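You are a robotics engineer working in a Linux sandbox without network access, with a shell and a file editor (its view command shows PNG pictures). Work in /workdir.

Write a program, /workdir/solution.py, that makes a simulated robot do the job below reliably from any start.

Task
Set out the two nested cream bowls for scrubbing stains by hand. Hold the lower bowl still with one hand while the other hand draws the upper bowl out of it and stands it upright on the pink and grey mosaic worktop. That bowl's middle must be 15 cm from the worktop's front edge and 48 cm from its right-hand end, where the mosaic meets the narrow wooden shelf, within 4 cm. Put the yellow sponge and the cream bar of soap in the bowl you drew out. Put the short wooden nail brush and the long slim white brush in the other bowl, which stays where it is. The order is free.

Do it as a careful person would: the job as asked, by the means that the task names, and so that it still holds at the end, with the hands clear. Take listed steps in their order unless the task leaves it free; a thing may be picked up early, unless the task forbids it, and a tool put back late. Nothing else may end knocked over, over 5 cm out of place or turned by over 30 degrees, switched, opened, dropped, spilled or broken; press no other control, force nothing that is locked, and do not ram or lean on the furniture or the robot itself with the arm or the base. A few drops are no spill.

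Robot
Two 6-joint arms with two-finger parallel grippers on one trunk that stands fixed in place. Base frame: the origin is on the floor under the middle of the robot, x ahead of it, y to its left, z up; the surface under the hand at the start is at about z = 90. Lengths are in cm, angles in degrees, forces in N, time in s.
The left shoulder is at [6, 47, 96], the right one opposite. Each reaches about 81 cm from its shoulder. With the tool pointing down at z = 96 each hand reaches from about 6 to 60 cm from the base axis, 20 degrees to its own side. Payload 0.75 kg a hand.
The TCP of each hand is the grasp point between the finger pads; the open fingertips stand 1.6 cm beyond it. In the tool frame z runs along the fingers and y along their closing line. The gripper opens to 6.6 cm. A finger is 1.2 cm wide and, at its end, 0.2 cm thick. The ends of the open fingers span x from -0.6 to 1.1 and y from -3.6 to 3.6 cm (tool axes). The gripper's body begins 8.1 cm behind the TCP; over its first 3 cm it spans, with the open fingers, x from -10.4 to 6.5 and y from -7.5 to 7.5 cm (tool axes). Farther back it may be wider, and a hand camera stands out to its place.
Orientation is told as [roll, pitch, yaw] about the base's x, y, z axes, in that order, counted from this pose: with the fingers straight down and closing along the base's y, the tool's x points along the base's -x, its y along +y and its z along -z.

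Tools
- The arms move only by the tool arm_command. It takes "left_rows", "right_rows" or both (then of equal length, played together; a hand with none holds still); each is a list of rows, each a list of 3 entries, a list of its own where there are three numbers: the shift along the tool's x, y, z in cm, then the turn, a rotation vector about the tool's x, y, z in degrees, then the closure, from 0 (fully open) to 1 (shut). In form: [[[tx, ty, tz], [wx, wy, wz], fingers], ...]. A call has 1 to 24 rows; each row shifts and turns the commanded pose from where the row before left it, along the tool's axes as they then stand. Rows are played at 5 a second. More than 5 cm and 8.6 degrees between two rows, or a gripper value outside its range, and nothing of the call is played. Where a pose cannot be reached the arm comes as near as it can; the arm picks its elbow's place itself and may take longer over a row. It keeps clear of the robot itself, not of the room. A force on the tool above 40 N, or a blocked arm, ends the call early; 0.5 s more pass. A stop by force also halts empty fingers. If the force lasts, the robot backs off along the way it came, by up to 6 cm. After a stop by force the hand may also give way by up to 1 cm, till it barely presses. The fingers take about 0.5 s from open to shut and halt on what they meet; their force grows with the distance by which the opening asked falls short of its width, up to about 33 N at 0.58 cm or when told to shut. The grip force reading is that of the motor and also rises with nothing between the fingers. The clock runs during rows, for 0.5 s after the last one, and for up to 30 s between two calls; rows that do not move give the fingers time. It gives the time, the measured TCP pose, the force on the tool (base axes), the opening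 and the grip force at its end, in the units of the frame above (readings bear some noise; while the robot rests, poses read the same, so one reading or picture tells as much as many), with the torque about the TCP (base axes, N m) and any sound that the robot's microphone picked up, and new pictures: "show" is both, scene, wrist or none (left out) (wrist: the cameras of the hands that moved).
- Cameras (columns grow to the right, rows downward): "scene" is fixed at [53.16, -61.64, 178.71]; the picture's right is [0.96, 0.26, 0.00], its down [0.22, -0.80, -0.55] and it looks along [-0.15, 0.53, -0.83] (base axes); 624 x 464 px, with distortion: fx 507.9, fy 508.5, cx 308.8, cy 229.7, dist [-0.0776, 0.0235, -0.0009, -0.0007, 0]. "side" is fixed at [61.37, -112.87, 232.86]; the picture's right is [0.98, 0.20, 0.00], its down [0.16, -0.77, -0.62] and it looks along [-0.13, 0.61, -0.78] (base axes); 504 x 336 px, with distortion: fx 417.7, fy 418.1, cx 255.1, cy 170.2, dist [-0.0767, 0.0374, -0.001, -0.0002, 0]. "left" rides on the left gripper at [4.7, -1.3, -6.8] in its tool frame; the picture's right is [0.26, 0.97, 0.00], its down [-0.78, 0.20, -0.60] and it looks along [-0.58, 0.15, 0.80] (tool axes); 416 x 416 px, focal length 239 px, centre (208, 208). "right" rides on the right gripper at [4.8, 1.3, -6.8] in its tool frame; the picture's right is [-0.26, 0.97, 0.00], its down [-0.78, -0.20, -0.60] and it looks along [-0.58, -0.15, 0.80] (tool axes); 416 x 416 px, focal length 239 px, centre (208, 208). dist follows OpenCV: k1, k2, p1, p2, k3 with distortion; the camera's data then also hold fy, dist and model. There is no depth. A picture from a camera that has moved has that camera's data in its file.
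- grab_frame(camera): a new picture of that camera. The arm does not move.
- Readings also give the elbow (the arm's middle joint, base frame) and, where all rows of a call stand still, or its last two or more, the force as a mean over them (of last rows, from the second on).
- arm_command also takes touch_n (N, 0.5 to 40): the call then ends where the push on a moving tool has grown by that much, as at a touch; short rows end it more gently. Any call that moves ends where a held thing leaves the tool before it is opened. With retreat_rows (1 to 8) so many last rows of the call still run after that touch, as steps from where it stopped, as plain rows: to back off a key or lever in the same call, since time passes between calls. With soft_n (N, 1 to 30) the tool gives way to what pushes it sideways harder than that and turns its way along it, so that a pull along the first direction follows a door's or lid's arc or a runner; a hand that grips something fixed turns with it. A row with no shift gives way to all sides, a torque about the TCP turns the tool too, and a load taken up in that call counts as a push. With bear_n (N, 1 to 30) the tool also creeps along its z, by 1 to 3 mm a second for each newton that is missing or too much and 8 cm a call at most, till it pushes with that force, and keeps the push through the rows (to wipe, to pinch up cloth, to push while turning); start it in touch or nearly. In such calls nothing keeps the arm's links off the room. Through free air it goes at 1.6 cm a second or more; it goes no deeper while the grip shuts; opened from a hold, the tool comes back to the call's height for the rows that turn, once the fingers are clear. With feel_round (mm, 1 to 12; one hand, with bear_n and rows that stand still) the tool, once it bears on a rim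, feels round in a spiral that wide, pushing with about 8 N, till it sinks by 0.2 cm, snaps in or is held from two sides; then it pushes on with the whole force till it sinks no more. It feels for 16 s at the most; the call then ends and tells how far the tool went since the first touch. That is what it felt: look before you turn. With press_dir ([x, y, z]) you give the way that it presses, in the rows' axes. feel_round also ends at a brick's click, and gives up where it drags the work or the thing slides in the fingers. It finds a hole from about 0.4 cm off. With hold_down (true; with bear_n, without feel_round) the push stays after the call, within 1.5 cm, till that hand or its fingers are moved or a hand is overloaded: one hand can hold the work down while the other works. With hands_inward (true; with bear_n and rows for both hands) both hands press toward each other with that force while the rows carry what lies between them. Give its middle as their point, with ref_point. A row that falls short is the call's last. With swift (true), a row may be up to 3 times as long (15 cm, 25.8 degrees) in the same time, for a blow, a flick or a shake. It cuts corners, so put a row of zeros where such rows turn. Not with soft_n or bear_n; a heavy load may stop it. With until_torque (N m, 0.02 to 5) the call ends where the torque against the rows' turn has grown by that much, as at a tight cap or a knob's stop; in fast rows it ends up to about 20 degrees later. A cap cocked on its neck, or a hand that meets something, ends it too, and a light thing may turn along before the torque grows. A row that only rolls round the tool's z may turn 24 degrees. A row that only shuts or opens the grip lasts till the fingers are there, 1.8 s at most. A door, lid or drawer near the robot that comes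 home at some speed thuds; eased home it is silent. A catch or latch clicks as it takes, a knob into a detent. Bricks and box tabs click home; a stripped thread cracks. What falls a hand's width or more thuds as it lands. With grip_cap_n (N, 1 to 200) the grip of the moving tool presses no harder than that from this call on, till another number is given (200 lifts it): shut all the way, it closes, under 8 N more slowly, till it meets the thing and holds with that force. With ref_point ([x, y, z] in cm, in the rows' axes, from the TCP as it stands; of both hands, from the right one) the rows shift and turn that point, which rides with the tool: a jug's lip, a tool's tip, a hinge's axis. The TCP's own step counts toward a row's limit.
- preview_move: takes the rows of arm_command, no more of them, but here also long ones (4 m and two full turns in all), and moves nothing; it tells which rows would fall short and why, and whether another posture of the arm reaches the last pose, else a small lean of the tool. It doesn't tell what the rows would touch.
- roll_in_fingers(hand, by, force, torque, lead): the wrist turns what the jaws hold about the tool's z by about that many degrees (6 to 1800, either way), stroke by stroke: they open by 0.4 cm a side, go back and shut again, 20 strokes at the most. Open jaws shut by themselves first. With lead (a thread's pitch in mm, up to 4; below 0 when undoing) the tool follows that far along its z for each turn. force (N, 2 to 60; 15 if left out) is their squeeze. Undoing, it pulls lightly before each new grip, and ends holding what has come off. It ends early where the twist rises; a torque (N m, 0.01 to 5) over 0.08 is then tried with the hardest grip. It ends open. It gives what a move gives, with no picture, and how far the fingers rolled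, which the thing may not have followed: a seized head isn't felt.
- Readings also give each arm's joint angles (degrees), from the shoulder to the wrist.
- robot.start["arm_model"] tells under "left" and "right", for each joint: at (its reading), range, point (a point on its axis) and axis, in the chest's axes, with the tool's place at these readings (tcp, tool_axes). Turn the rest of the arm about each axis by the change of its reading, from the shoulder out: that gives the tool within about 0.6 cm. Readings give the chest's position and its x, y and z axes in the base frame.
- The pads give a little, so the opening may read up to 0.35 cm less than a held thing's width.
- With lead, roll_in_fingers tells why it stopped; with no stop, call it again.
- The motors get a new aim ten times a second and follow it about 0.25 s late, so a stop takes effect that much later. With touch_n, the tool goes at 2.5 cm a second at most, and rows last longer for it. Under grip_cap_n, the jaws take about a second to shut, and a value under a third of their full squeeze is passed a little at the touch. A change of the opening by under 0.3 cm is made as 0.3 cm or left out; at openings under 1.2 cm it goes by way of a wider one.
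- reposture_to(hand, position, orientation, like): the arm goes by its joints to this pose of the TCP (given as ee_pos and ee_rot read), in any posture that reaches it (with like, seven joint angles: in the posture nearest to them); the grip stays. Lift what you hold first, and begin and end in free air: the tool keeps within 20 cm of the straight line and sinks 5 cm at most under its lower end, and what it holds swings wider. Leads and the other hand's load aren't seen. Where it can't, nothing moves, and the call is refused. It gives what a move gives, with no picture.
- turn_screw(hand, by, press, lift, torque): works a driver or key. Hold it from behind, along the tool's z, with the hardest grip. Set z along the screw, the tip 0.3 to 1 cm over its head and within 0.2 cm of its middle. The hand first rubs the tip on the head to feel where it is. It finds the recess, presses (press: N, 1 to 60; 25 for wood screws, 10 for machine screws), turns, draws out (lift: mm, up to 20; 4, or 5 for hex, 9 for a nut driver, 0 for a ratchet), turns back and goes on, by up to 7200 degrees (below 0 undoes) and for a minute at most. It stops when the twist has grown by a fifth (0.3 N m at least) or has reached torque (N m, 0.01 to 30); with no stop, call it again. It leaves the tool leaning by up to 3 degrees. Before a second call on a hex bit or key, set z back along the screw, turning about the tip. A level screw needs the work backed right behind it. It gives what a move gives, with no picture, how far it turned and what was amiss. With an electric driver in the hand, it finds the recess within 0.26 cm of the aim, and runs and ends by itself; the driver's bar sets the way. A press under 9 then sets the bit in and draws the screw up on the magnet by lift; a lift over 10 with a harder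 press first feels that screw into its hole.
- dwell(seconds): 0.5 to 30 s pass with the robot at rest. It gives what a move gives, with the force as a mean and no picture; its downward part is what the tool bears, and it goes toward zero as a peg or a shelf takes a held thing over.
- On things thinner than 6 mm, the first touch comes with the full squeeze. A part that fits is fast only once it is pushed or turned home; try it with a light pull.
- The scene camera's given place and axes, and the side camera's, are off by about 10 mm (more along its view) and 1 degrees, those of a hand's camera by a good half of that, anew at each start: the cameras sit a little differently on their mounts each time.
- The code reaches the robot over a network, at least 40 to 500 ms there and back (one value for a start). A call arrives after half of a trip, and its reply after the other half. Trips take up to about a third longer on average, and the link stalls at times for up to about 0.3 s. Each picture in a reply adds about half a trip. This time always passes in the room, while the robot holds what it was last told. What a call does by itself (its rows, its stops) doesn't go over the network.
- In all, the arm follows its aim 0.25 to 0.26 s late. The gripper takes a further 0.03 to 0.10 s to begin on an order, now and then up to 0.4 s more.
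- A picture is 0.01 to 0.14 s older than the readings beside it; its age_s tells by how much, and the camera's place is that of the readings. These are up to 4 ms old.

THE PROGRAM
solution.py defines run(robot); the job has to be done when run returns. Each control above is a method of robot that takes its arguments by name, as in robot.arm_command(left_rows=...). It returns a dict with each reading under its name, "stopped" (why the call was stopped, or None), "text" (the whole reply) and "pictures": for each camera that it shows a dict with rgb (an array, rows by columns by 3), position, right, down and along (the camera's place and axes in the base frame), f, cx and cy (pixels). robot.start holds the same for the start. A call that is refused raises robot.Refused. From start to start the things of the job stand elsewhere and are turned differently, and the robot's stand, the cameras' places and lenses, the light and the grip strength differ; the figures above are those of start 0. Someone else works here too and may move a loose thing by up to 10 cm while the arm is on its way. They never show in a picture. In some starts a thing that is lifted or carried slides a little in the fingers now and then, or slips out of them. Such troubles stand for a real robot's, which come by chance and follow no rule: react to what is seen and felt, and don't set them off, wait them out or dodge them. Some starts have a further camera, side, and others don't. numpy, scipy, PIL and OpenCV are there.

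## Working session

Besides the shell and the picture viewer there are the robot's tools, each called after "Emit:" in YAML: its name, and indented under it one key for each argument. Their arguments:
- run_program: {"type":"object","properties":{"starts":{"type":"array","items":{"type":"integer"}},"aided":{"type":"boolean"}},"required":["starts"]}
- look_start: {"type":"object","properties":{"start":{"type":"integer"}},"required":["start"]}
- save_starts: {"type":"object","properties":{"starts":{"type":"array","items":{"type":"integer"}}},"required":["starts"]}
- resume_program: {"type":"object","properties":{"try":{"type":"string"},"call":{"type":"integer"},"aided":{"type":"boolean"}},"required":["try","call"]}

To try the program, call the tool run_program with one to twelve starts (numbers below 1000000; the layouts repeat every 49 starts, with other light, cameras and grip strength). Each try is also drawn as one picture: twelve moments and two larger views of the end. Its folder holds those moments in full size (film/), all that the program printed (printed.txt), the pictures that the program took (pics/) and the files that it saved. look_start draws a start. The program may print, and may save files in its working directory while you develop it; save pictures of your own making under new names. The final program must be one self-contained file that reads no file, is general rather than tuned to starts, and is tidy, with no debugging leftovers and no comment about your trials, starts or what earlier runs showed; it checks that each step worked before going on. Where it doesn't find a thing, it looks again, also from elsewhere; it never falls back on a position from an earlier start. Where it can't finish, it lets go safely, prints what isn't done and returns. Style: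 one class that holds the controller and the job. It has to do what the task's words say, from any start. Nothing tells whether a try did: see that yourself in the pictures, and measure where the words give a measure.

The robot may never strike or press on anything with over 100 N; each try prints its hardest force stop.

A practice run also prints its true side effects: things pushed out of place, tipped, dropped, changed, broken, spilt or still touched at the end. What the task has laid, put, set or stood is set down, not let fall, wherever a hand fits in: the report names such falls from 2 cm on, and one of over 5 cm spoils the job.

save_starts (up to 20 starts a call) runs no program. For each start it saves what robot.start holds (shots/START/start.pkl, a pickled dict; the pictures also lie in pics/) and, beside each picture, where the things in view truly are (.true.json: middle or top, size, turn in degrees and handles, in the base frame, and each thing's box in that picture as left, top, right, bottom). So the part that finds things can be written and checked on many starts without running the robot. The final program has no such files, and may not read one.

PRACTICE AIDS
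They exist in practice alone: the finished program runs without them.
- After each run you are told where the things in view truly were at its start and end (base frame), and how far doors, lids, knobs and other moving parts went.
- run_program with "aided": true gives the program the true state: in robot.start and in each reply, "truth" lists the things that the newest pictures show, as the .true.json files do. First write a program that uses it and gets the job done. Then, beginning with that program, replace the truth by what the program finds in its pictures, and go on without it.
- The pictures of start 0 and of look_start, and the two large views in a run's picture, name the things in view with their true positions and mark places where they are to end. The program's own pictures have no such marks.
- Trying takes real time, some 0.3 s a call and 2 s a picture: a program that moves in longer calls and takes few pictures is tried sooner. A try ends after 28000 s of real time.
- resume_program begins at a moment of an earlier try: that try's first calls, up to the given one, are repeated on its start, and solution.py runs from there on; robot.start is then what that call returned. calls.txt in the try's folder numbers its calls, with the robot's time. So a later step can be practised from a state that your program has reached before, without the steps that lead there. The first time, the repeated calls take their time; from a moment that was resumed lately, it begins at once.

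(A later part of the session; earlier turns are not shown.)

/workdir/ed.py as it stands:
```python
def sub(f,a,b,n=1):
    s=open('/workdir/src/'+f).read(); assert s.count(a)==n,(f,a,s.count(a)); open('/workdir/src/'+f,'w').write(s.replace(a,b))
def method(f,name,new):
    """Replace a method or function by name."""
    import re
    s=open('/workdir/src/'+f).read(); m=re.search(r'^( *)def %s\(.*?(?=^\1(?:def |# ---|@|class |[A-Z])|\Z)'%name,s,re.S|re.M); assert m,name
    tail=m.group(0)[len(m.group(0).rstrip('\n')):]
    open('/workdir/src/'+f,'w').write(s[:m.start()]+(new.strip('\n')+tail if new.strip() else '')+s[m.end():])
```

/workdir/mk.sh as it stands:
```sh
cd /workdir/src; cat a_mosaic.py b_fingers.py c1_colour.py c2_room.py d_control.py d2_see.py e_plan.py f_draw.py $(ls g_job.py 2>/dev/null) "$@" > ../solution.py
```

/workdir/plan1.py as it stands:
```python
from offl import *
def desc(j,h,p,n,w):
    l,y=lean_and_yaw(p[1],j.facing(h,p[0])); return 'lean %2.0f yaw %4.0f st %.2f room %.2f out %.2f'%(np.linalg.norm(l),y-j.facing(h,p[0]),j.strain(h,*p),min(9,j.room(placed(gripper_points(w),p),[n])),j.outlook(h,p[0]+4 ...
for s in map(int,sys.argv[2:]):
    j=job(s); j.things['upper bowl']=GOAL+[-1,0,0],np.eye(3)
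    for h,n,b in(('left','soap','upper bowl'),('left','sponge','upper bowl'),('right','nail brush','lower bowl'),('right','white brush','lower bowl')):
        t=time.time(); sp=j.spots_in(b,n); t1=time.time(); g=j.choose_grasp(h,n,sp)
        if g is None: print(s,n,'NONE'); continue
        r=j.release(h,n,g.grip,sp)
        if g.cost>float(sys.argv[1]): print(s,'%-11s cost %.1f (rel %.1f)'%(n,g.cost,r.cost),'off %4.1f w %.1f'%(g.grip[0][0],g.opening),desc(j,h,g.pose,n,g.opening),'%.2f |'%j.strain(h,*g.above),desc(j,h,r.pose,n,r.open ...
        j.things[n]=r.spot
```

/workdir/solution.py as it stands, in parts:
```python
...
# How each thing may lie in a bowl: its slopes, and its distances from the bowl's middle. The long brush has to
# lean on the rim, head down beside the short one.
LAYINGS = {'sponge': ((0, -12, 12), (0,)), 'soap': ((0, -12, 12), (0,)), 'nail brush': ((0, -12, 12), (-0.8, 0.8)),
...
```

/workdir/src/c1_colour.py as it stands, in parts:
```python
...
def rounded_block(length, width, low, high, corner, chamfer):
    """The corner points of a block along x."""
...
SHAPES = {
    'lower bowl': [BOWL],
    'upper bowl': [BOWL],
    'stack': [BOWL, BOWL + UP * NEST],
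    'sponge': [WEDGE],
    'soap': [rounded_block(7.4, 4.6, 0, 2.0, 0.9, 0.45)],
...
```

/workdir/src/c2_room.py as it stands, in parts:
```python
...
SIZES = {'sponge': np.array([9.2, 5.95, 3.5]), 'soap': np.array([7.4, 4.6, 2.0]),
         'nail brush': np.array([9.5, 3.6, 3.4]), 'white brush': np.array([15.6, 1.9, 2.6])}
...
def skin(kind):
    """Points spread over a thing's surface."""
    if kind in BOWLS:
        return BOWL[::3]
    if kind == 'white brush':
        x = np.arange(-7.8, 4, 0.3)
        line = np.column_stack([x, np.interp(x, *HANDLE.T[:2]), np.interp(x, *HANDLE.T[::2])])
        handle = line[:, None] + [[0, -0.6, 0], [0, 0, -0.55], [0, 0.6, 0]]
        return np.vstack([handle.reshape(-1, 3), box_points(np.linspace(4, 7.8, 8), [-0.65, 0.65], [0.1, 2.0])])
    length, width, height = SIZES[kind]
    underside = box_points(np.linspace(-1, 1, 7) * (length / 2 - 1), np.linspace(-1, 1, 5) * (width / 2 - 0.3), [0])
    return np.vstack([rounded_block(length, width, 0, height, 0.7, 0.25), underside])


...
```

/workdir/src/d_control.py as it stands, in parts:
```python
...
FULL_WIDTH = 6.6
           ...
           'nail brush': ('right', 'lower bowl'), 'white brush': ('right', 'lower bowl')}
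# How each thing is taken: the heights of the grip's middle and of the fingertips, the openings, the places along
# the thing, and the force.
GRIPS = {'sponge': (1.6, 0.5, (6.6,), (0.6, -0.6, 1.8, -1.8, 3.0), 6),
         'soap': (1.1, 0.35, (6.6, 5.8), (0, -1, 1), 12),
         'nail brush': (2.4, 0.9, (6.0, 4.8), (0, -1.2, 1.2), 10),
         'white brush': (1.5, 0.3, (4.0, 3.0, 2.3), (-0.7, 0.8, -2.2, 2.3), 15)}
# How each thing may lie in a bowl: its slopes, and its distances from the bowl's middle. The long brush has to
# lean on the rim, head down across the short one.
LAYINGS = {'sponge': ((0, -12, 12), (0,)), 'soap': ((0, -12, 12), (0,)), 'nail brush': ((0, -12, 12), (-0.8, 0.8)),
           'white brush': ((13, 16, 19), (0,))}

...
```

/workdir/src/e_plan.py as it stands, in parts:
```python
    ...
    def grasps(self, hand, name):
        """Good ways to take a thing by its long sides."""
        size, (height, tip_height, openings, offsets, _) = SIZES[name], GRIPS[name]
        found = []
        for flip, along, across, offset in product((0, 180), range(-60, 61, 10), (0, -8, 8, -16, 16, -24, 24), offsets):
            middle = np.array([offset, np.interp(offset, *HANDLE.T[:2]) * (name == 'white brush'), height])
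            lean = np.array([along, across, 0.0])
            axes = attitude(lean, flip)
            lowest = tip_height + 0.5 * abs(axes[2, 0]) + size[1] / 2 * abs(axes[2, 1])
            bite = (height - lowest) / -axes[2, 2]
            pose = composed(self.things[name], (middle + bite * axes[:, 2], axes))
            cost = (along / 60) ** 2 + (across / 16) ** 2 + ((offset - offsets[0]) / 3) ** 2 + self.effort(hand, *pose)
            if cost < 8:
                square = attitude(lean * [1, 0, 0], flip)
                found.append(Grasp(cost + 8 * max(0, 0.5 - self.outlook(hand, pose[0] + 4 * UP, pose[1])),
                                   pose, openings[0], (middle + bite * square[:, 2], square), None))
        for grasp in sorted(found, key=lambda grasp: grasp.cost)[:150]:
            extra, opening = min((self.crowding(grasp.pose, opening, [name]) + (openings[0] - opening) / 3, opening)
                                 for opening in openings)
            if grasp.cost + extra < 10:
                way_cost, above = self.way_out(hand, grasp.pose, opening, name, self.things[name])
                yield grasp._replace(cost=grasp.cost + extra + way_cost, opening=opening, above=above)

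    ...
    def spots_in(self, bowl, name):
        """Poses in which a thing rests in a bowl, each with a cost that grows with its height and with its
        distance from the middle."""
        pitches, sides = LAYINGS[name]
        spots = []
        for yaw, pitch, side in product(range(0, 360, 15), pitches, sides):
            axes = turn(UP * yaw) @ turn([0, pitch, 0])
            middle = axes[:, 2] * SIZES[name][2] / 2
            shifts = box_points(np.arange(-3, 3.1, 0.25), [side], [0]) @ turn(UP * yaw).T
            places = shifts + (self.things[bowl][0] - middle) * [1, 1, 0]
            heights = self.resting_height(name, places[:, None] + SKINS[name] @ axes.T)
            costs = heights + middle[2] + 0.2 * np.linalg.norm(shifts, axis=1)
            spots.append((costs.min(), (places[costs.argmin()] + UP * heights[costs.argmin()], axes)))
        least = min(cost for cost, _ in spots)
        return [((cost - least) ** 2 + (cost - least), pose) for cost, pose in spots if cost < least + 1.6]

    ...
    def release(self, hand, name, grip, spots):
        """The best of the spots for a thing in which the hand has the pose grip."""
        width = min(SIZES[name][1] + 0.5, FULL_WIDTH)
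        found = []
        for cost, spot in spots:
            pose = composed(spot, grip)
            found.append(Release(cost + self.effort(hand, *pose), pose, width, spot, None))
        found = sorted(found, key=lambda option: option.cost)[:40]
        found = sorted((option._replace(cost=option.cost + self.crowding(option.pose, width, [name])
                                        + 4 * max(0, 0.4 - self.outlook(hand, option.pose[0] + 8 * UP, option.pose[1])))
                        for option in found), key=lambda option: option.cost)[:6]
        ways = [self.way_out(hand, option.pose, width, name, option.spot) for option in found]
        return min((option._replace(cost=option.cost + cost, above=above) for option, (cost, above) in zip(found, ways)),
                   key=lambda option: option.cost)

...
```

```bash
cd /workdir && cat > t3.py <<'EOF'
from ed import *
sub('d_control.py',"""'white brush': ((13, 16, 19), (0,))}""","""'white brush': ((17, 21), (-2.6, -2, -1.3, 0, 1.3, 2, 2.6))}""")
sub('d_control.py',"head down across the short one","head down beside the short one")
sub('e_plan.py',"return [((cost - least) ** 2 + (cost - least), pose) for cost, pose in spots if cost < least + 1.6]","""weight = 4 if name == 'white brush' else 1
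        return [(weight * ((cost - least) ** 2 + cost - least), pose) for cost, pose in spots if cost < least + 1.6]""")
sub('c2_room.py',"""    return np.vstack([rounded_block(length, width, 0, height, 0.7, 0.25), underside])""","""    if name == 'nail brush':
        return np.vstack([*SHAPES[name], underside * [1.05, 0.85, 1]])
    return np.vstack([rounded_block(length, width, 0, height, 0.7, 0.25), underside])""".replace('name','kind'))
sub('e_plan.py',"width = min(SIZES[name][1] + 0.5, FULL_WIDTH)","width = GRIPS[name][5]")
sub('d_control.py',"""# How each thing is taken: the heights of the grip's middle and of the fingertips, the openings, the places along
# the thing, and the force.""","""# How each thing is taken: the heights of the grip's middle and of the fingertips, the openings to come down with,
# the places along the thing, the force, and the opening to let go with.""")
sub('d_control.py',"3.0), 6)","3.0), 6, 6.45)"); sub('d_control.py',"(0, -1, 1), 12)","(0, -1, 1), 12, 5.2)"); sub('d_control.py',"(0, -1.2, 1.2), 10)","(0, -1.2, 1.2), 10, 4.2)"); sub('d_control.py',"(-0.7, 0.8, -2.2, 2.3), 15)","(-1.5, -2.7, 0, 1.5), 15, 2.0)")
sub('e_plan.py',"size, (height, tip_height, openings, offsets, _) = SIZES[name], GRIPS[name]","size, (height, tip_height, openings, offsets, *_) = SIZES[name], GRIPS[name]")
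EOF
python t3.py; (python plan1.py 0 0 1 2 3 4 5 6 7  > /tmp/p1 & python plan1.py 0 14 27 8 9 10 11 12 13 > /tmp/p2; wait; cat /tmp/p1 /tmp/p2 | grep brush | cut -c1-220)
```

```text
0 nail brush  cost 0.0 (rel 0.0) off  0.2 w 6.0 lean 10 yaw   -3 st 0.00 room 5.28 out 0.71 0.00 | lean 10 yaw    9 st 0.00 room 1.42 out 0.25 0.00 z 1.7 pitch  -0 [ 0.7 -0.4  3.4] t 0.1 1.2
0 white brush cost 0.3 (rel 0.2) off -2.9 w 4.0 lean 10 yaw -124 st 0.00 room 5.43 out 0.92 0.00 | lean 27 yaw  117 st 0.00 room 1.33 out 0.75 0.32 z 5.0 pitch  17 [ 1.4 -0.4  6.2] t 0.2 1.3
1 nail brush  cost 0.0 (rel 0.0) off  0.0 w 6.0 lean  0 yaw   58 st 0.00 room 2.91 out 1.00 0.00 | lean  0 yaw  -63 st 0.00 room 1.43 out 0.33 0.00 z 1.7 pitch  -0 [-0.2 -0.8  3.4] t 0.1 1.1
1 white brush cost 0.5 (rel 0.3) off -2.5 w 4.0 lean 10 yaw  -32 st 0.00 room 8.50 out 0.79 0.00 | lean  7 yaw -102 st 0.00 room 0.80 out 0.50 0.54 z 4.8 pitch  17 [ 2.1 -1.1  6.1] t 0.2 1.3
2 nail brush  cost 0.4 (rel 0.1) off -0.4 w 6.0 lean 22 yaw   -7 st 0.00 room 8.50 out 0.62 0.00 | lean 20 yaw   -5 st 0.00 room 0.78 out 0.17 0.08 z 1.7 pitch  -0 [ 0.6 -0.6  3.4] t 0.1 1.2
2 white brush cost 0.9 (rel 0.7) off -2.0 w 4.0 lean 30 yaw -145 st 0.00 room 8.50 out 0.75 0.00 | lean 47 yaw  145 st 0.00 room 0.52 out 0.67 0.15 z 4.8 pitch  17 [1.6 1.8 6.1] t 0.2 1.3
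3 nail brush  cost 0.8 (rel 0.1) off  0.4 w 4.8 lean 22 yaw  -38 st 0.00 room 0.89 out 0.79 0.00 | lean 20 yaw   -5 st 0.00 room 0.78 out 0.17 0.14 z 1.7 pitch  -0 [ 0.6 -0.6  3.4] t 0.1 1.0
3 white brush cost 1.0 (rel 0.7) off -2.0 w 4.0 lean 30 yaw  137 st 0.00 room 6.42 out 0.79 0.00 | lean 47 yaw  145 st 0.00 room 0.52 out 0.67 0.20 z 4.8 pitch  17 [1.6 1.8 6.1] t 0.2 1.3
4 nail brush  cost 0.6 (rel 0.4) off -0.7 w 6.0 lean 30 yaw   17 st 0.00 room 1.43 out 0.88 0.00 | lean 18 yaw    1 st 0.00 room 0.97 out 0.17 0.00 z 1.9 pitch -12 [ 0.  -1.1  3.6] t 0.1 1.1
4 white brush cost 0.6 (rel 0.6) off -1.7 w 4.0 lean 10 yaw  -35 st 0.00 room 8.50 out 0.79 0.00 | lean 27 yaw  151 st 0.50 room 1.00 out 0.62 0.58 z 4.9 pitch  17 [1.6 1.8 6.1] t 0.2 1.3
5 nail brush  cost 2.5 (rel 0.0) off -0.2 w 6.0 lean 31 yaw   71 st 0.41 room 2.62 out 0.88 0.00 | lean 20 yaw    9 st 0.00 room 1.18 out 0.17 0.00 z 1.7 pitch  -0 [ 0.7 -0.4  3.4] t 0.1 1.0
5 white brush cost 1.1 (rel 1.0) off -1.9 w 4.0 lean 20 yaw   92 st 0.00 room 3.94 out 0.67 0.00 | lean 37 yaw  130 st 0.07 room 0.68 out 0.71 0.85 z 5.0 pitch  17 [1.5 0.  6.3] t 0.2 1.3
6 nail brush  cost 0.4 (rel 0.1) off  0.4 w 6.0 lean 22 yaw   56 st 0.00 room 8.50 out 0.92 0.00 | lean 20 yaw    0 st 0.00 room 0.78 out 0.17 0.00 z 1.7 pitch  -0 [ 0.6 -0.6  3.4] t 0.1 1.2
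6 white brush cost 1.1 (rel 1.0) off -1.9 w 4.0 lean 20 yaw   84 st 0.00 room 6.87 out 0.71 0.00 | lean 37 yaw  -30 st 0.00 room 0.46 out 0.50 0.42 z 4.8 pitch  17 [1.6 1.8 6.1] t 0.2 1.3
7 nail brush  cost 0.1 (rel 0.0) off -0.2 w 6.0 lean 10 yaw  -23 st 0.00 room 7.03 out 0.79 0.00 | lean 10 yaw   10 st 0.00 room 1.42 out 0.29 0.26 z 1.7 pitch  -0 [-0.7  0.4  3.4] t 0.1 1.1
7 white brush cost 0.4 (rel 0.2) off -3.1 w 4.0 lean 20 yaw   45 st 0.00 room 6.74 out 0.62 0.00 | lean 37 yaw   38 st 0.00 room 0.81 out 0.33 0.15 z 4.8 pitch  17 [1.3 2.  6.1] t 0.2 1.2
14 nail brush  cost 3.6 (rel 2.2) off  0.7 w 6.0 lean 34 yaw  -50 st 0.00 room 1.33 out 0.83 0.00 | lean 30 yaw   -5 st 0.44 room 0.25 out 0.17 0.67 z 1.7 pitch  -0 [ 0.6 -0.6  3.4] t 0.1 1.0
14 white brush cost 5.2 (rel 5.0) off -2.0 w 4.0 lean 30 yaw  149 st 0.07 room 8.50 out 0.67 0.15 | lean 47 yaw  159 st 0.69 room 0.56 out 0.58 0.67 z 4.9 pitch  17 [0.9 2.9 6.1] t 0.2 1.3
27 nail brush  cost 9.1 (rel 3.8) off -1.0 w 4.8 lean 40 yaw   44 st 1.02 room 0.25 out 0.79 0.64 | lean 28 yaw  -36 st 0.00 room 0.20 out 0.17 0.00 z 1.9 pitch -12 [-0.5 -1.   3.6] t 0.1 0.6
27 white brush cost 2.2 (rel 1.8) off -2.2 w 4.0 lean 30 yaw   27 st 0.00 room 8.50 out 0.67 0.00 | lean 13 yaw   25 st 0.15 room 0.71 out 0.50 0.69 z 5.3 pitch  17 [-0.3 -1.2  6.6] t 0.2 1.2
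8 nail brush  cost 0.0 (rel 0.0) off -0.2 w 6.0 lean 10 yaw   52 st 0.00 room 3.83 out 0.96 0.00 | lean 10 yaw    8 st 0.00 room 1.42 out 0.25 0.00 z 1.7 pitch  -0 [ 0.7 -0.4  3.4] t 0.1 1.1
8 white brush cost 0.3 (rel 0.1) off -2.9 w 4.0 lean 10 yaw  -46 st 0.00 room 6.08 out 0.50 0.00 | lean 27 yaw  117 st 0.00 room 1.33 out 0.75 0.30 z 5.0 pitch  17 [ 1.4 -0.4  6.2] t 0.2 1.3
9 nail brush  cost 0.1 (rel 0.0) off -0.2 w 6.0 lean 10 yaw    8 st 0.00 room 7.75 out 0.92 0.45 | lean 10 yaw    9 st 0.00 room 1.42 out 0.25 0.00 z 1.7 pitch  -0 [ 0.7 -0.4  3.4] t 0.1 1.2
9 white brush cost 0.4 (rel 0.2) off -2.9 w 4.0 lean 10 yaw  102 st 0.00 room 3.75 out 0.75 0.00 | lean 27 yaw  -35 st 0.00 room 0.78 out 0.54 0.04 z 4.8 pitch  17 [1.6 1.8 6.1] t 0.2 1.3
10 nail brush  cost 0.0 (rel 0.0) off -0.2 w 6.0 lean 10 yaw   65 st 0.00 room 7.96 out 0.83 0.00 | lean 10 yaw    9 st 0.00 room 1.42 out 0.25 0.00 z 1.7 pitch  -0 [ 0.7 -0.4  3.4] t 0.1 1.2
10 white brush cost 0.4 (rel 0.2) off -2.9 w 4.0 lean 10 yaw  111 st 0.01 room 2.35 out 0.62 0.00 | lean 27 yaw  -35 st 0.00 room 0.78 out 0.54 0.04 z 4.8 pitch  17 [1.6 1.8 6.1] t 0.2 1.4
11 nail brush  cost 0.0 (rel 0.0) off -0.2 w 6.0 lean 10 yaw   57 st 0.00 room 6.50 out 0.96 0.08 | lean 10 yaw    8 st 0.00 room 1.42 out 0.25 0.00 z 1.7 pitch  -0 [ 0.7 -0.4  3.4] t 0.1 1.2
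11 white brush cost 0.3 (rel 0.2) off -1.9 w 4.0 lean 20 yaw  137 st 0.00 room 2.94 out 0.92 0.00 | lean 37 yaw  101 st 0.00 room 0.83 out 0.75 0.47 z 5.0 pitch  17 [ 1.3 -0.8  6.2] t 0.2 1.3
12 nail brush  cost 0.0 (rel 0.0) off  0.2 w 6.0 lean 10 yaw  -38 st 0.00 room 0.99 out 0.92 0.00 | lean 10 yaw  -52 st 0.00 room 1.42 out 0.25 0.00 z 1.7 pitch  -0 [ 0.  -0.8  3.4] t 0.1 1.2
12 white brush cost 0.5 (rel 0.4) off -1.1 w 4.0 lean 20 yaw  -50 st 0.00 room 8.16 out 0.88 0.00 | lean  3 yaw -125 st 0.09 room 0.70 out 0.38 0.48 z 5.0 pitch  17 [ 0.4 -1.4  6.2] t 0.2 1.4
13 nail brush  cost 0.4 (rel 0.1) off  0.4 w 6.0 lean 22 yaw   -4 st 0.00 room 2.48 out 0.92 0.00 | lean 20 yaw  -52 st 0.00 room 0.78 out 0.21 0.00 z 1.7 pitch  -0 [ 0.  -0.8  3.4] t 0.1 1.1
13 white brush cost 0.4 (rel 0.3) off -1.1 w 4.0 lean 20 yaw   26 st 0.00 room 8.50 out 0.83 0.00 | lean  3 yaw   39 st 0.00 room 0.73 out 0.50 0.33 z 5.0 pitch  17 [ 0.  -1.5  6.2] t 0.2 1.3
```

```bash
cd /workdir && ls && wc -l src/*.py && cat mk.sh
```

```text
base_exp.py
bundle.py
crops.py
data
det1.py
dl.py
dv.sh
ed.py
edge1.py
edge2.py
ev1.py
ev2.py
ev3.py
feat1.py
fing.pkl
fing.py
fing2.py
fing3.py
fing4.py
fing5.py
fing6.py
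fr4.py
fr5.py
fric.py
fric2.py
fric3.py
geo.py
grid.py
kin.pkl
kin1.py
kin2.py
lattice.py
lp.py
map.pkl
mk.sh
mkmap.py
mkshots.py
mont.py
offl.py
pics
plan1.py
plan2.py
prof.py
reg1.py
reg2.py
reg3.py
replay.py
rp.py
runs
shape1.py
shots
show1.py
solution.py
sp1.py
sp2.py
sp3.py
src
start0
stat1.py
summ.py
summ2.py
summ3.py
t1.py
t2.py
t3.py
v
wb1.py
wb2.py
   291 src/a_mosaic.py
    67 src/b_fingers.py
   291 src/c1_colour.py
    93 src/c2_room.py
   141 src/d2_see.py
   316 src/d_control.py
   130 src/e_plan.py
   189 src/f_draw.py
   118 src/g_job.py
    69 src/x_dev.py
    29 src/x_exp1.py
    42 src/x_exp2.py
    52 src/x_exp3.py
    26 src/x_exp4.py
    53 src/x_exp5.py
    34 src/x_exp6.py
    22 src/x_exp7.py
    15 src/x_exp8.py
  1978 total
cd /workdir/src; cat a_mosaic.py b_fingers.py c1_colour.py c2_room.py d_control.py d2_see.py e_plan.py f_draw.py $(ls g_job.py 2>/dev/null) "$@" > ../solution.py
```

```bash
cd /workdir && cat src/a_mosaic.py src/b_fingers.py
```

```text
from collections import namedtuple
from functools import lru_cache
from itertools import product

import cv2
import numpy as np
from scipy.ndimage import distance_transform_edt, map_coordinates
from scipy.optimize import least_squares
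from scipy.spatial import cKDTree
from scipy.spatial.transform import Rotation

# The mosaic as seen from the robot: '#' is a pink tile, '.' a grey one.
TILES = """
.##..#.###.##.##.#.#..#
.##.#.#..##.#.#.##.#..#
.##.#.#.######...##.###
..#.#.#.##.#..#.#.#.##.
.###.#####.#...######.#
###..##.###.##..#.##.#.
#.#..##.#.#.#.###.#.###
###.#.####.#..#.##.#.#.
.##.#.##.##.#.#.##.####
#.##.##.###.###.#.##.##
#..##?????#.#.##.#.#.#.
##.#.?????.#.#..##.#.##
.#.#.##..#.##.#..#.#.#.
.#..#####.????.###.##.#
##.##..#...???.#.##.#..
#####.#.#.????.##.#.#..
#.####.#.#.??.##.#.#.#.
#.##.###..#.###.#...##.
.#.###.##.##.#.####.#.#
###.#.##...#...###.#.##
"""
PINK = np.array([[c == '#' for c in row[::-1]] for row in TILES.split()[::-1]])
DEPTH, FRONT_WIDTH, BACK_WIDTH = 60.35, 70.6, 68.37
GROUT = 0.45
MAP_SCALE, MAP_MARGIN = 4, 12
UP = np.array([0.0, 0.0, 1.0])


# ---------------------------------------------------------------- geometry

def turn(vector):
    """The rotation matrix of a rotation vector in degrees."""
    return Rotation.from_rotvec(vector, degrees=True).as_matrix()


def turn_vector(matrix):
    return Rotation.from_matrix(matrix).as_rotvec(degrees=True)


def unit(v):
    return np.asarray(v, float) / np.linalg.norm(v)


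def heading(degrees):
    return np.array([np.cos(np.radians(degrees)), np.sin(np.radians(degrees)), 0.0])


def make_view(picture, place, axes):
    """A picture with its camera's place and axes (columns: right, down, along)."""
    rgb = np.asarray(picture['rgb'], np.float32)
    return {'rgb': rgb, 'log': np.log(rgb + 6), 'p': place, 'R': axes,
            'f': np.array([picture['f'], picture.get('fy', picture['f'])]),
            'c': np.array([picture['cx'], picture['cy']]),
            'dist': np.array(picture.get('dist', np.zeros(5)), float)}


def project(view, points):
    d = (np.asarray(points, float) - view['p']) @ view['R']
    xy = np.clip(d[..., :2] / np.maximum(d[..., 2:], 1e-3), -1.5, 1.5)
    if view['dist'].any():
        k1, k2, p1, p2, k3 = view['dist']
        x, y = xy[..., 0], xy[..., 1]
        r = x * x + y * y
        g = 1 + r * (k1 + r * (k2 + r * k3))
        xy = np.stack([x * g + 2 * p1 * x * y + p2 * (r + 2 * x * x),
                       y * g + p1 * (r + 2 * y * y) + 2 * p2 * x * y], -1)
    return xy * view['f'] + view['c']


def rays(view, pixels):
    """Directions through the pixels, in the camera's axes."""
    xy = (np.asarray(pixels, float).reshape(-1, 2) - view['c']) / view['f']
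    if view['dist'].any():
        xy = cv2.undistortPoints(xy[:, None], np.eye(3), view['dist'])[:, 0]
    return np.column_stack([xy, np.ones(len(xy))])


def on_plane(view, directions, z=0.0):
    d = directions @ view['R'].T
    return view['p'] + d * ((z - view['p'][2]) / np.minimum(d[..., 2], -1e-3))[..., None]


def nudged(view, change):
    """The view turned by change[:3] and shifted by change[3:]."""
    return {**view, 'R': turn(change[:3]) @ view['R'], 'p': view['p'] + change[3:]}


def sample(image, pixels):
    return map_coordinates(image, [pixels[..., 1], pixels[..., 0]], order=1, mode='nearest')


def in_picture(view, pixels, margin=2):
    size = np.array(view['rgb'].shape[1::-1])
    return np.all((pixels > margin) & (pixels < size - 1 - margin), -1)


def blur(image, sigma):
    return cv2.GaussianBlur(image, (0, 0), sigma)


# ---------------------------------------------------------------- the mosaic

def tile_point(row, column):
    """The worktop point at these tile counts from the front edge and the right-hand end."""
    u, v = np.broadcast_arrays(row / PINK.shape[0], column / PINK.shape[1])
    return np.stack([u * DEPTH, v * (FRONT_WIDTH + u * (BACK_WIDTH - FRONT_WIDTH)), 0 * u], -1)


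def tile_counts(points):
    u = points[..., 0] / DEPTH
    v = points[..., 1] / (FRONT_WIDTH + np.clip(u, 0, 1) * (BACK_WIDTH - FRONT_WIDTH))
    return u * PINK.shape[0], v * PINK.shape[1]


def on_mosaic(points, margin=0.0):
    x, y = points[..., 0], points[..., 1]
    width = FRONT_WIDTH + x / DEPTH * (BACK_WIDTH - FRONT_WIDTH)
    return (x > -margin) & (x < DEPTH + margin) & (y > -margin) & (y < width + margin)


def on_pink(points, inset=0.0):
    """Whether the points lie on a pink tile, at least inset (in tiles) from its grout line."""
    row, column = tile_counts(points)
    pink = PINK[np.clip(row, 0, PINK.shape[0] - 1).astype(int),
                np.clip(column, 0, PINK.shape[1] - 1).astype(int)]
    inner = np.maximum(abs(row % 1 - 0.5), abs(column % 1 - 0.5)) < 0.5 - inset
    return pink & inner & on_mosaic(points)


def ground_grid(x_range, y_range, scale):
    x, y = np.meshgrid(np.arange(*x_range, 1 / scale), np.arange(*y_range, 1 / scale), indexing='ij')
    return np.stack([x, y, 0 * x], -1)


def pink_map(sigma):
    grid = ground_grid((-MAP_MARGIN, DEPTH + MAP_MARGIN), (-MAP_MARGIN, FRONT_WIDTH + MAP_MARGIN), MAP_SCALE)
    return blur(on_pink(grid, 0.05).astype(np.float32), sigma * MAP_SCALE)


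def pink_borders():
    """Points on the sides of the pink tiles, with the direction into the tile."""
    row, column = np.nonzero(PINK)
    points, inward = [], []
    for dr, dc in ((-1, 0), (1, 0), (0, -1), (0, 1)):
        for along in (-0.2, 0.2):
            r, c = row + 0.5 + dr / 2 + along * dc, column + 0.5 + dc / 2 + along * dr
            keep = (r > 0) & (r < PINK.shape[0]) & (c > 0) & (c < PINK.shape[1])
            direction = np.tile([-dr, -dc, 0.0], (keep.sum(), 1))
            points.append(tile_point(r[keep], c[keep]) + direction * GROUT / 2)
            inward.append(direction)
    return np.vstack(points), np.vstack(inward)


PINK_MAPS = {sigma: pink_map(sigma) for sigma in (1.0, 0.5)}
BORDERS, INWARD = pink_borders()


def redness(view):
    return view['log'][..., 0] - view['log'][..., 1]


def find_worktop(view, height):
    """Where the mosaic's front right corner lies in a base-frame view: (place, axes, match)."""
    pattern = PINK_MAPS[0.5][::2, ::2]
    pattern = (pattern - blur(pattern, 6))[2 * MAP_MARGIN:-2 * MAP_MARGIN, 2 * MAP_MARGIN:-2 * MAP_MARGIN]
    grid = ground_grid((-10, 130), (-85, 85), MAP_SCALE / 2)
    red, best = blur(redness(view), 1), None
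    for yaw in np.arange(-15, 15.1, 1.5):
        axes = turn(UP * yaw)
        pixels = project(view, grid @ axes.T + UP * height)
        top = sample(red, pixels)
        top = np.clip(top - blur(top, 6), -0.15, 0.15) * in_picture(view, pixels)
        match = cv2.matchTemplate(top.astype(np.float32), pattern, cv2.TM_CCORR)
        at = np.unravel_index(match.argmax(), match.shape)
        if best is None or match[at] > best[2]:
            best = axes @ grid[at] + UP * height, axes, match[at]
    return best[:2]


def match_pattern(view, hidden, spread):
    """Turn and shift a view, by about spread degrees at most, till the tile pattern fits."""
    height, width = hidden.shape
    pixels = np.mgrid[3:width - 3:5, 3:height - 3:5].reshape(2, -1).T
    directions = rays(view, pixels)
    ground = on_plane(view, directions)
    colour = blur(view['log'], 1.2)[pixels[:, 1], pixels[:, 0]]
    steep = view['p'][2] / np.linalg.norm(ground - view['p'], axis=1)
    keep = on_mosaic(ground, -0.5) & (steep > 0.35) & ~hidden[pixels[:, 1], pixels[:, 0]]
    if keep.sum() < 150:
        return view, 0.0
    yellow = colour[:, 1] - colour[:, 2]
    keep &= (yellow < np.percentile(yellow[keep], 30) + 0.12)
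    keep &= colour[:, 0] > np.percentile(colour[keep, 0], 80) - 1.1
    chosen = np.flatnonzero(keep)
    chosen = chosen[np.linspace(0, len(chosen) - 1, min(len(chosen), 1500)).astype(int)]
    directions, red = directions[chosen], (colour[:, 0] - colour[:, 1])[chosen]
    red = np.clip(red, *np.percentile(red, [15, 85]))
    red = (red - red.mean()) / (red.std() + 1e-6)

    def expected(change, sigma):
        at = (on_plane(nudged(view, change), directions)[:, :2] + MAP_MARGIN) * MAP_SCALE
        value = sample(PINK_MAPS[sigma], at[:, ::-1])
        return (value - value.mean()) / (value.std() + 1e-6)

    def settle(change, sigma):
        weight = np.repeat([2 / spread, 1.0], 3)
        return least_squares(lambda c: np.r_[expected(c + change, sigma) - red, (c + change) * weight],
                             np.zeros(6), jac=lambda c: numeric_jacobian(
                                 lambda k: np.r_[expected(k + change, sigma) - red, (k + change) * weight], c, 0.05),
                             max_nfev=12).x + change

    tilts = np.arange(-spread, spread + 0.1, 1.5)
    guesses = [np.array([a, b, c, 0, 0, 0]) for a in tilts for b in tilts for c in tilts[1::2]]
    guesses.sort(key=lambda g: -expected(g, 1.0) @ red)
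    seeds = [np.zeros(6)]
    for guess in guesses:
        if len(seeds) < 4 and all(abs(guess - s)[:2].max() > 2 for s in seeds[1:]):
            seeds.append(guess)
    fits = [settle(settle(seed, 1.0), 0.5) for seed in seeds]
    scores = [expected(fit, 0.5) @ red / len(red) for fit in fits]
    return nudged(view, fits[int(np.argmax(scores))]), max(scores)


def numeric_jacobian(function, x, step):
    middle = function(x)
    return np.column_stack([(function(x + step * e) - middle) / step for e in np.eye(len(x))])


def peak_offset(profiles):
    """For each row: the place of its maximum, between samples and counted from the middle, and its value."""
    n = profiles.shape[1]
    k = np.clip(profiles.argmax(1), 1, n - 2)
    left, middle, right = (profiles[np.arange(len(k)), k + i] for i in (-1, 0, 1))
    fine = 0.5 * (left - right) / np.minimum(left - 2 * middle + right, -1e-9)
    return k + np.clip(fine, -1, 1) - (n - 1) / 2, middle


def match_borders(view, hidden, reach):
    """Refine a view on the sides of the pink tiles. Returns it, and how many sides agree and are in view."""
    pixels = project(view, BORDERS)
    along = np.cross(INWARD, UP)
    tangent = project(view, BORDERS + 0.1 * along) - pixels
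    normal = tangent[:, ::-1] * [1, -1] / (np.linalg.norm(tangent, axis=1, keepdims=True) + 1e-9)
    gain = np.sum((project(view, BORDERS + 0.1 * INWARD) - pixels) * normal, 1) / 0.1
    keep = in_picture(view, pixels, 6) & (abs(gain) > 1.6) & (sample(hidden.astype(np.float32), pixels) == 0)
    if keep.sum() < 20:
        return view, 0, 0
    points, inward, along, normal, gain = (a[keep] for a in (BORDERS, INWARD, along, normal, gain))
    steps = np.linspace(-reach - 0.2, reach + 0.2, int(2 * reach / 0.05) + 9)
    strip = (points[:, None, None] + steps[None, :, None, None] * inward[:, None, None]
             + np.linspace(-0.4, 0.4, 5)[None, None, :, None] * along[:, None, None])
    profile = sample(blur(view['log'][..., 1], 0.6), project(view, strip)).mean(2)
    offset, drop = peak_offset(profile[:, :-6] - profile[:, 6:])
    good = (drop > 0.06) & (drop < 1.1) & (abs(offset) * 0.05 < reach)
    if good.sum() < 20:
        return view, 0, 0
    seen = project(view, points + inward * offset[:, None] * (steps[1] - steps[0]))
    points, normal, gain, seen = points[good], normal[good], gain[good], seen[good]
    scale = np.sign(gain) / np.hypot(0.25, 0.03 * gain)

    def misfit(x):
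        gap = np.sum((project(nudged(view, x[:6]), points) - seen) * normal, 1)
        return (gap + x[6] * gain) * scale + x[7]

    fit = least_squares(misfit, np.zeros(8), loss='cauchy', f_scale=reach * 3)
    return nudged(view, fit.x[:6]), np.sum(abs(fit.fun) < 1.5), keep.sum()


def register(view, hidden, spread):
    """The view with its camera's true pose over the worktop, or None if the mosaic isn't recognised."""
    matched, score = match_pattern(view, hidden, spread)
    fits = []
    for fit in [matched] * bool(score > 0.45) + [view] * (spread < 5):
        for reach in (0.9, 0.6, 0.3):
            fit, agreeing, visible = match_borders(fit, hidden, reach)
        if agreeing > max(40, 0.4 * visible):
            fits.append({**fit, 'agreeing': agreeing})
    return max(fits, key=lambda fit: fit['agreeing'], default=None)


# ---------------------------------------------------------------- the fingers

# Poses of a hand are those of the point between its fingertips, which lies here in the tool frame.
TIP = np.array([0.37, 0.0, 1.55])
# A finger's outline from that point (y from its pad): the corners of its end, then one on each long side.
FINGER = np.array([[0.5, 0.02, 0.045], [-0.5, -0.015, -0.045], [1.0, 1.24, -2.6], [-1.44, 0.25, -2.6]])


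def finger_outline(width):
    """Points along the outline of both fingers, each with a second point farther along the same edge."""
    points, ahead = [], []
    for side in (-1, 1):
        near, far, back, inner = (FINGER + [0, width / 2, 0]) * [1, side, 1]
        for a, b, shares in ((back, near, np.linspace(0, 0.75, 12)), (near, far, np.linspace(0.15, 0.85, 6)),
                             (far, inner, np.linspace(0.08, 1, 14))):
            points.append(a + shares[:, None] * (b - a))
            ahead.append(points[-1] + side * 0.01 * (b - a))
    return np.vstack(points), np.vstack(ahead)


def fit_mount(views, width):
    """A hand camera's true place on its gripper, from views in the hand's frame, and the share of the
    fingers' outline that agrees."""
    given = views[0]
    image = np.mean([v['log'][..., 0] for v in views], 0)
    points, ahead = finger_outline(width)

    def outline(view, shift=0.0):
        pixels = project(view, points - shift)
        tangent = project(view, ahead - shift) - pixels
        return pixels, tangent[..., ::-1] * [-1, 1] / np.linalg.norm(tangent, axis=-1, keepdims=True)

    def refine(change):
        for reach in (5, 3, 2, 2):
            pixels, outward = outline(nudged(given, change))
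            steps = np.arange(-reach - 1, reach + 1.1, 0.5)
            profile = sample(sharp, pixels[:, None] + steps[:, None] * outward[:, None])
            offset, rise = peak_offset(profile[:, 4:] - profile[:, :-4])
            good = (rise > 0.08) & in_picture(given, pixels, 5)
            seen = pixels + outward * offset[:, None] * 0.5
            fit = least_squares(lambda x: np.r_[np.sum((project(nudged(given, x), points) - seen) * outward, 1)[good],
                                                x[:3] * reach / 2], change, loss='soft_l1', f_scale=0.5)
            change = fit.x
        return nudged(given, change), np.sum(abs(fit.fun[:-3]) < 0.8) / len(points)

    span = np.arange(-2.1, 2.11, 0.15)
    shifts = np.stack(np.meshgrid(span, span[2:-2], span), -1).reshape(-1, 1, 3)
    pixels, outward = outline(given, shifts)
    sharp, soft = blur(image, 0.8), blur(image, 1.5)
    rise = sample(soft, pixels + 3 * outward) - sample(soft, pixels - 3 * outward)
    score = np.mean(np.clip(rise, -0.3, 0.3) * in_picture(given, pixels), 1)
    return max((refine(np.r_[0, 0, 0, shifts[k, 0]]) for k in np.argsort(-score)[:6]), key=lambda fit: fit[1])


def finger_mask(mount, width):
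    """Where the fingers and their holders stand in a hand camera's picture."""
    mask = np.zeros(mount['rgb'].shape[:2], np.uint8)
    near, far, back, inner = FINGER
    finger = [near, far, near + 1.9 * (back - near), far + 3.0 * (inner - far), (1.5, 0.5, -5.0), (-2.5, 3.5, -6.5)]
    holder = [(1.4, 1.4, -3.8), (1.4, 2.4, -3.8), (2.0, 0.5, -5.2), (2.0, 3.5, -5.2), (0.5, 0.5, -7), (0.5, 4.0, -7)]
    for side in (-1, 1):
        for corners in (finger, holder):
            pixels = project(mount, (np.array(corners) + [0, width / 2, 0]) * [1, side, 1])
            cv2.fillConvexPoly(mask, cv2.convexHull(pixels.round().astype(np.int32)), 1)
    return cv2.dilate(mask, np.ones((7, 7), np.uint8)) > 0
```

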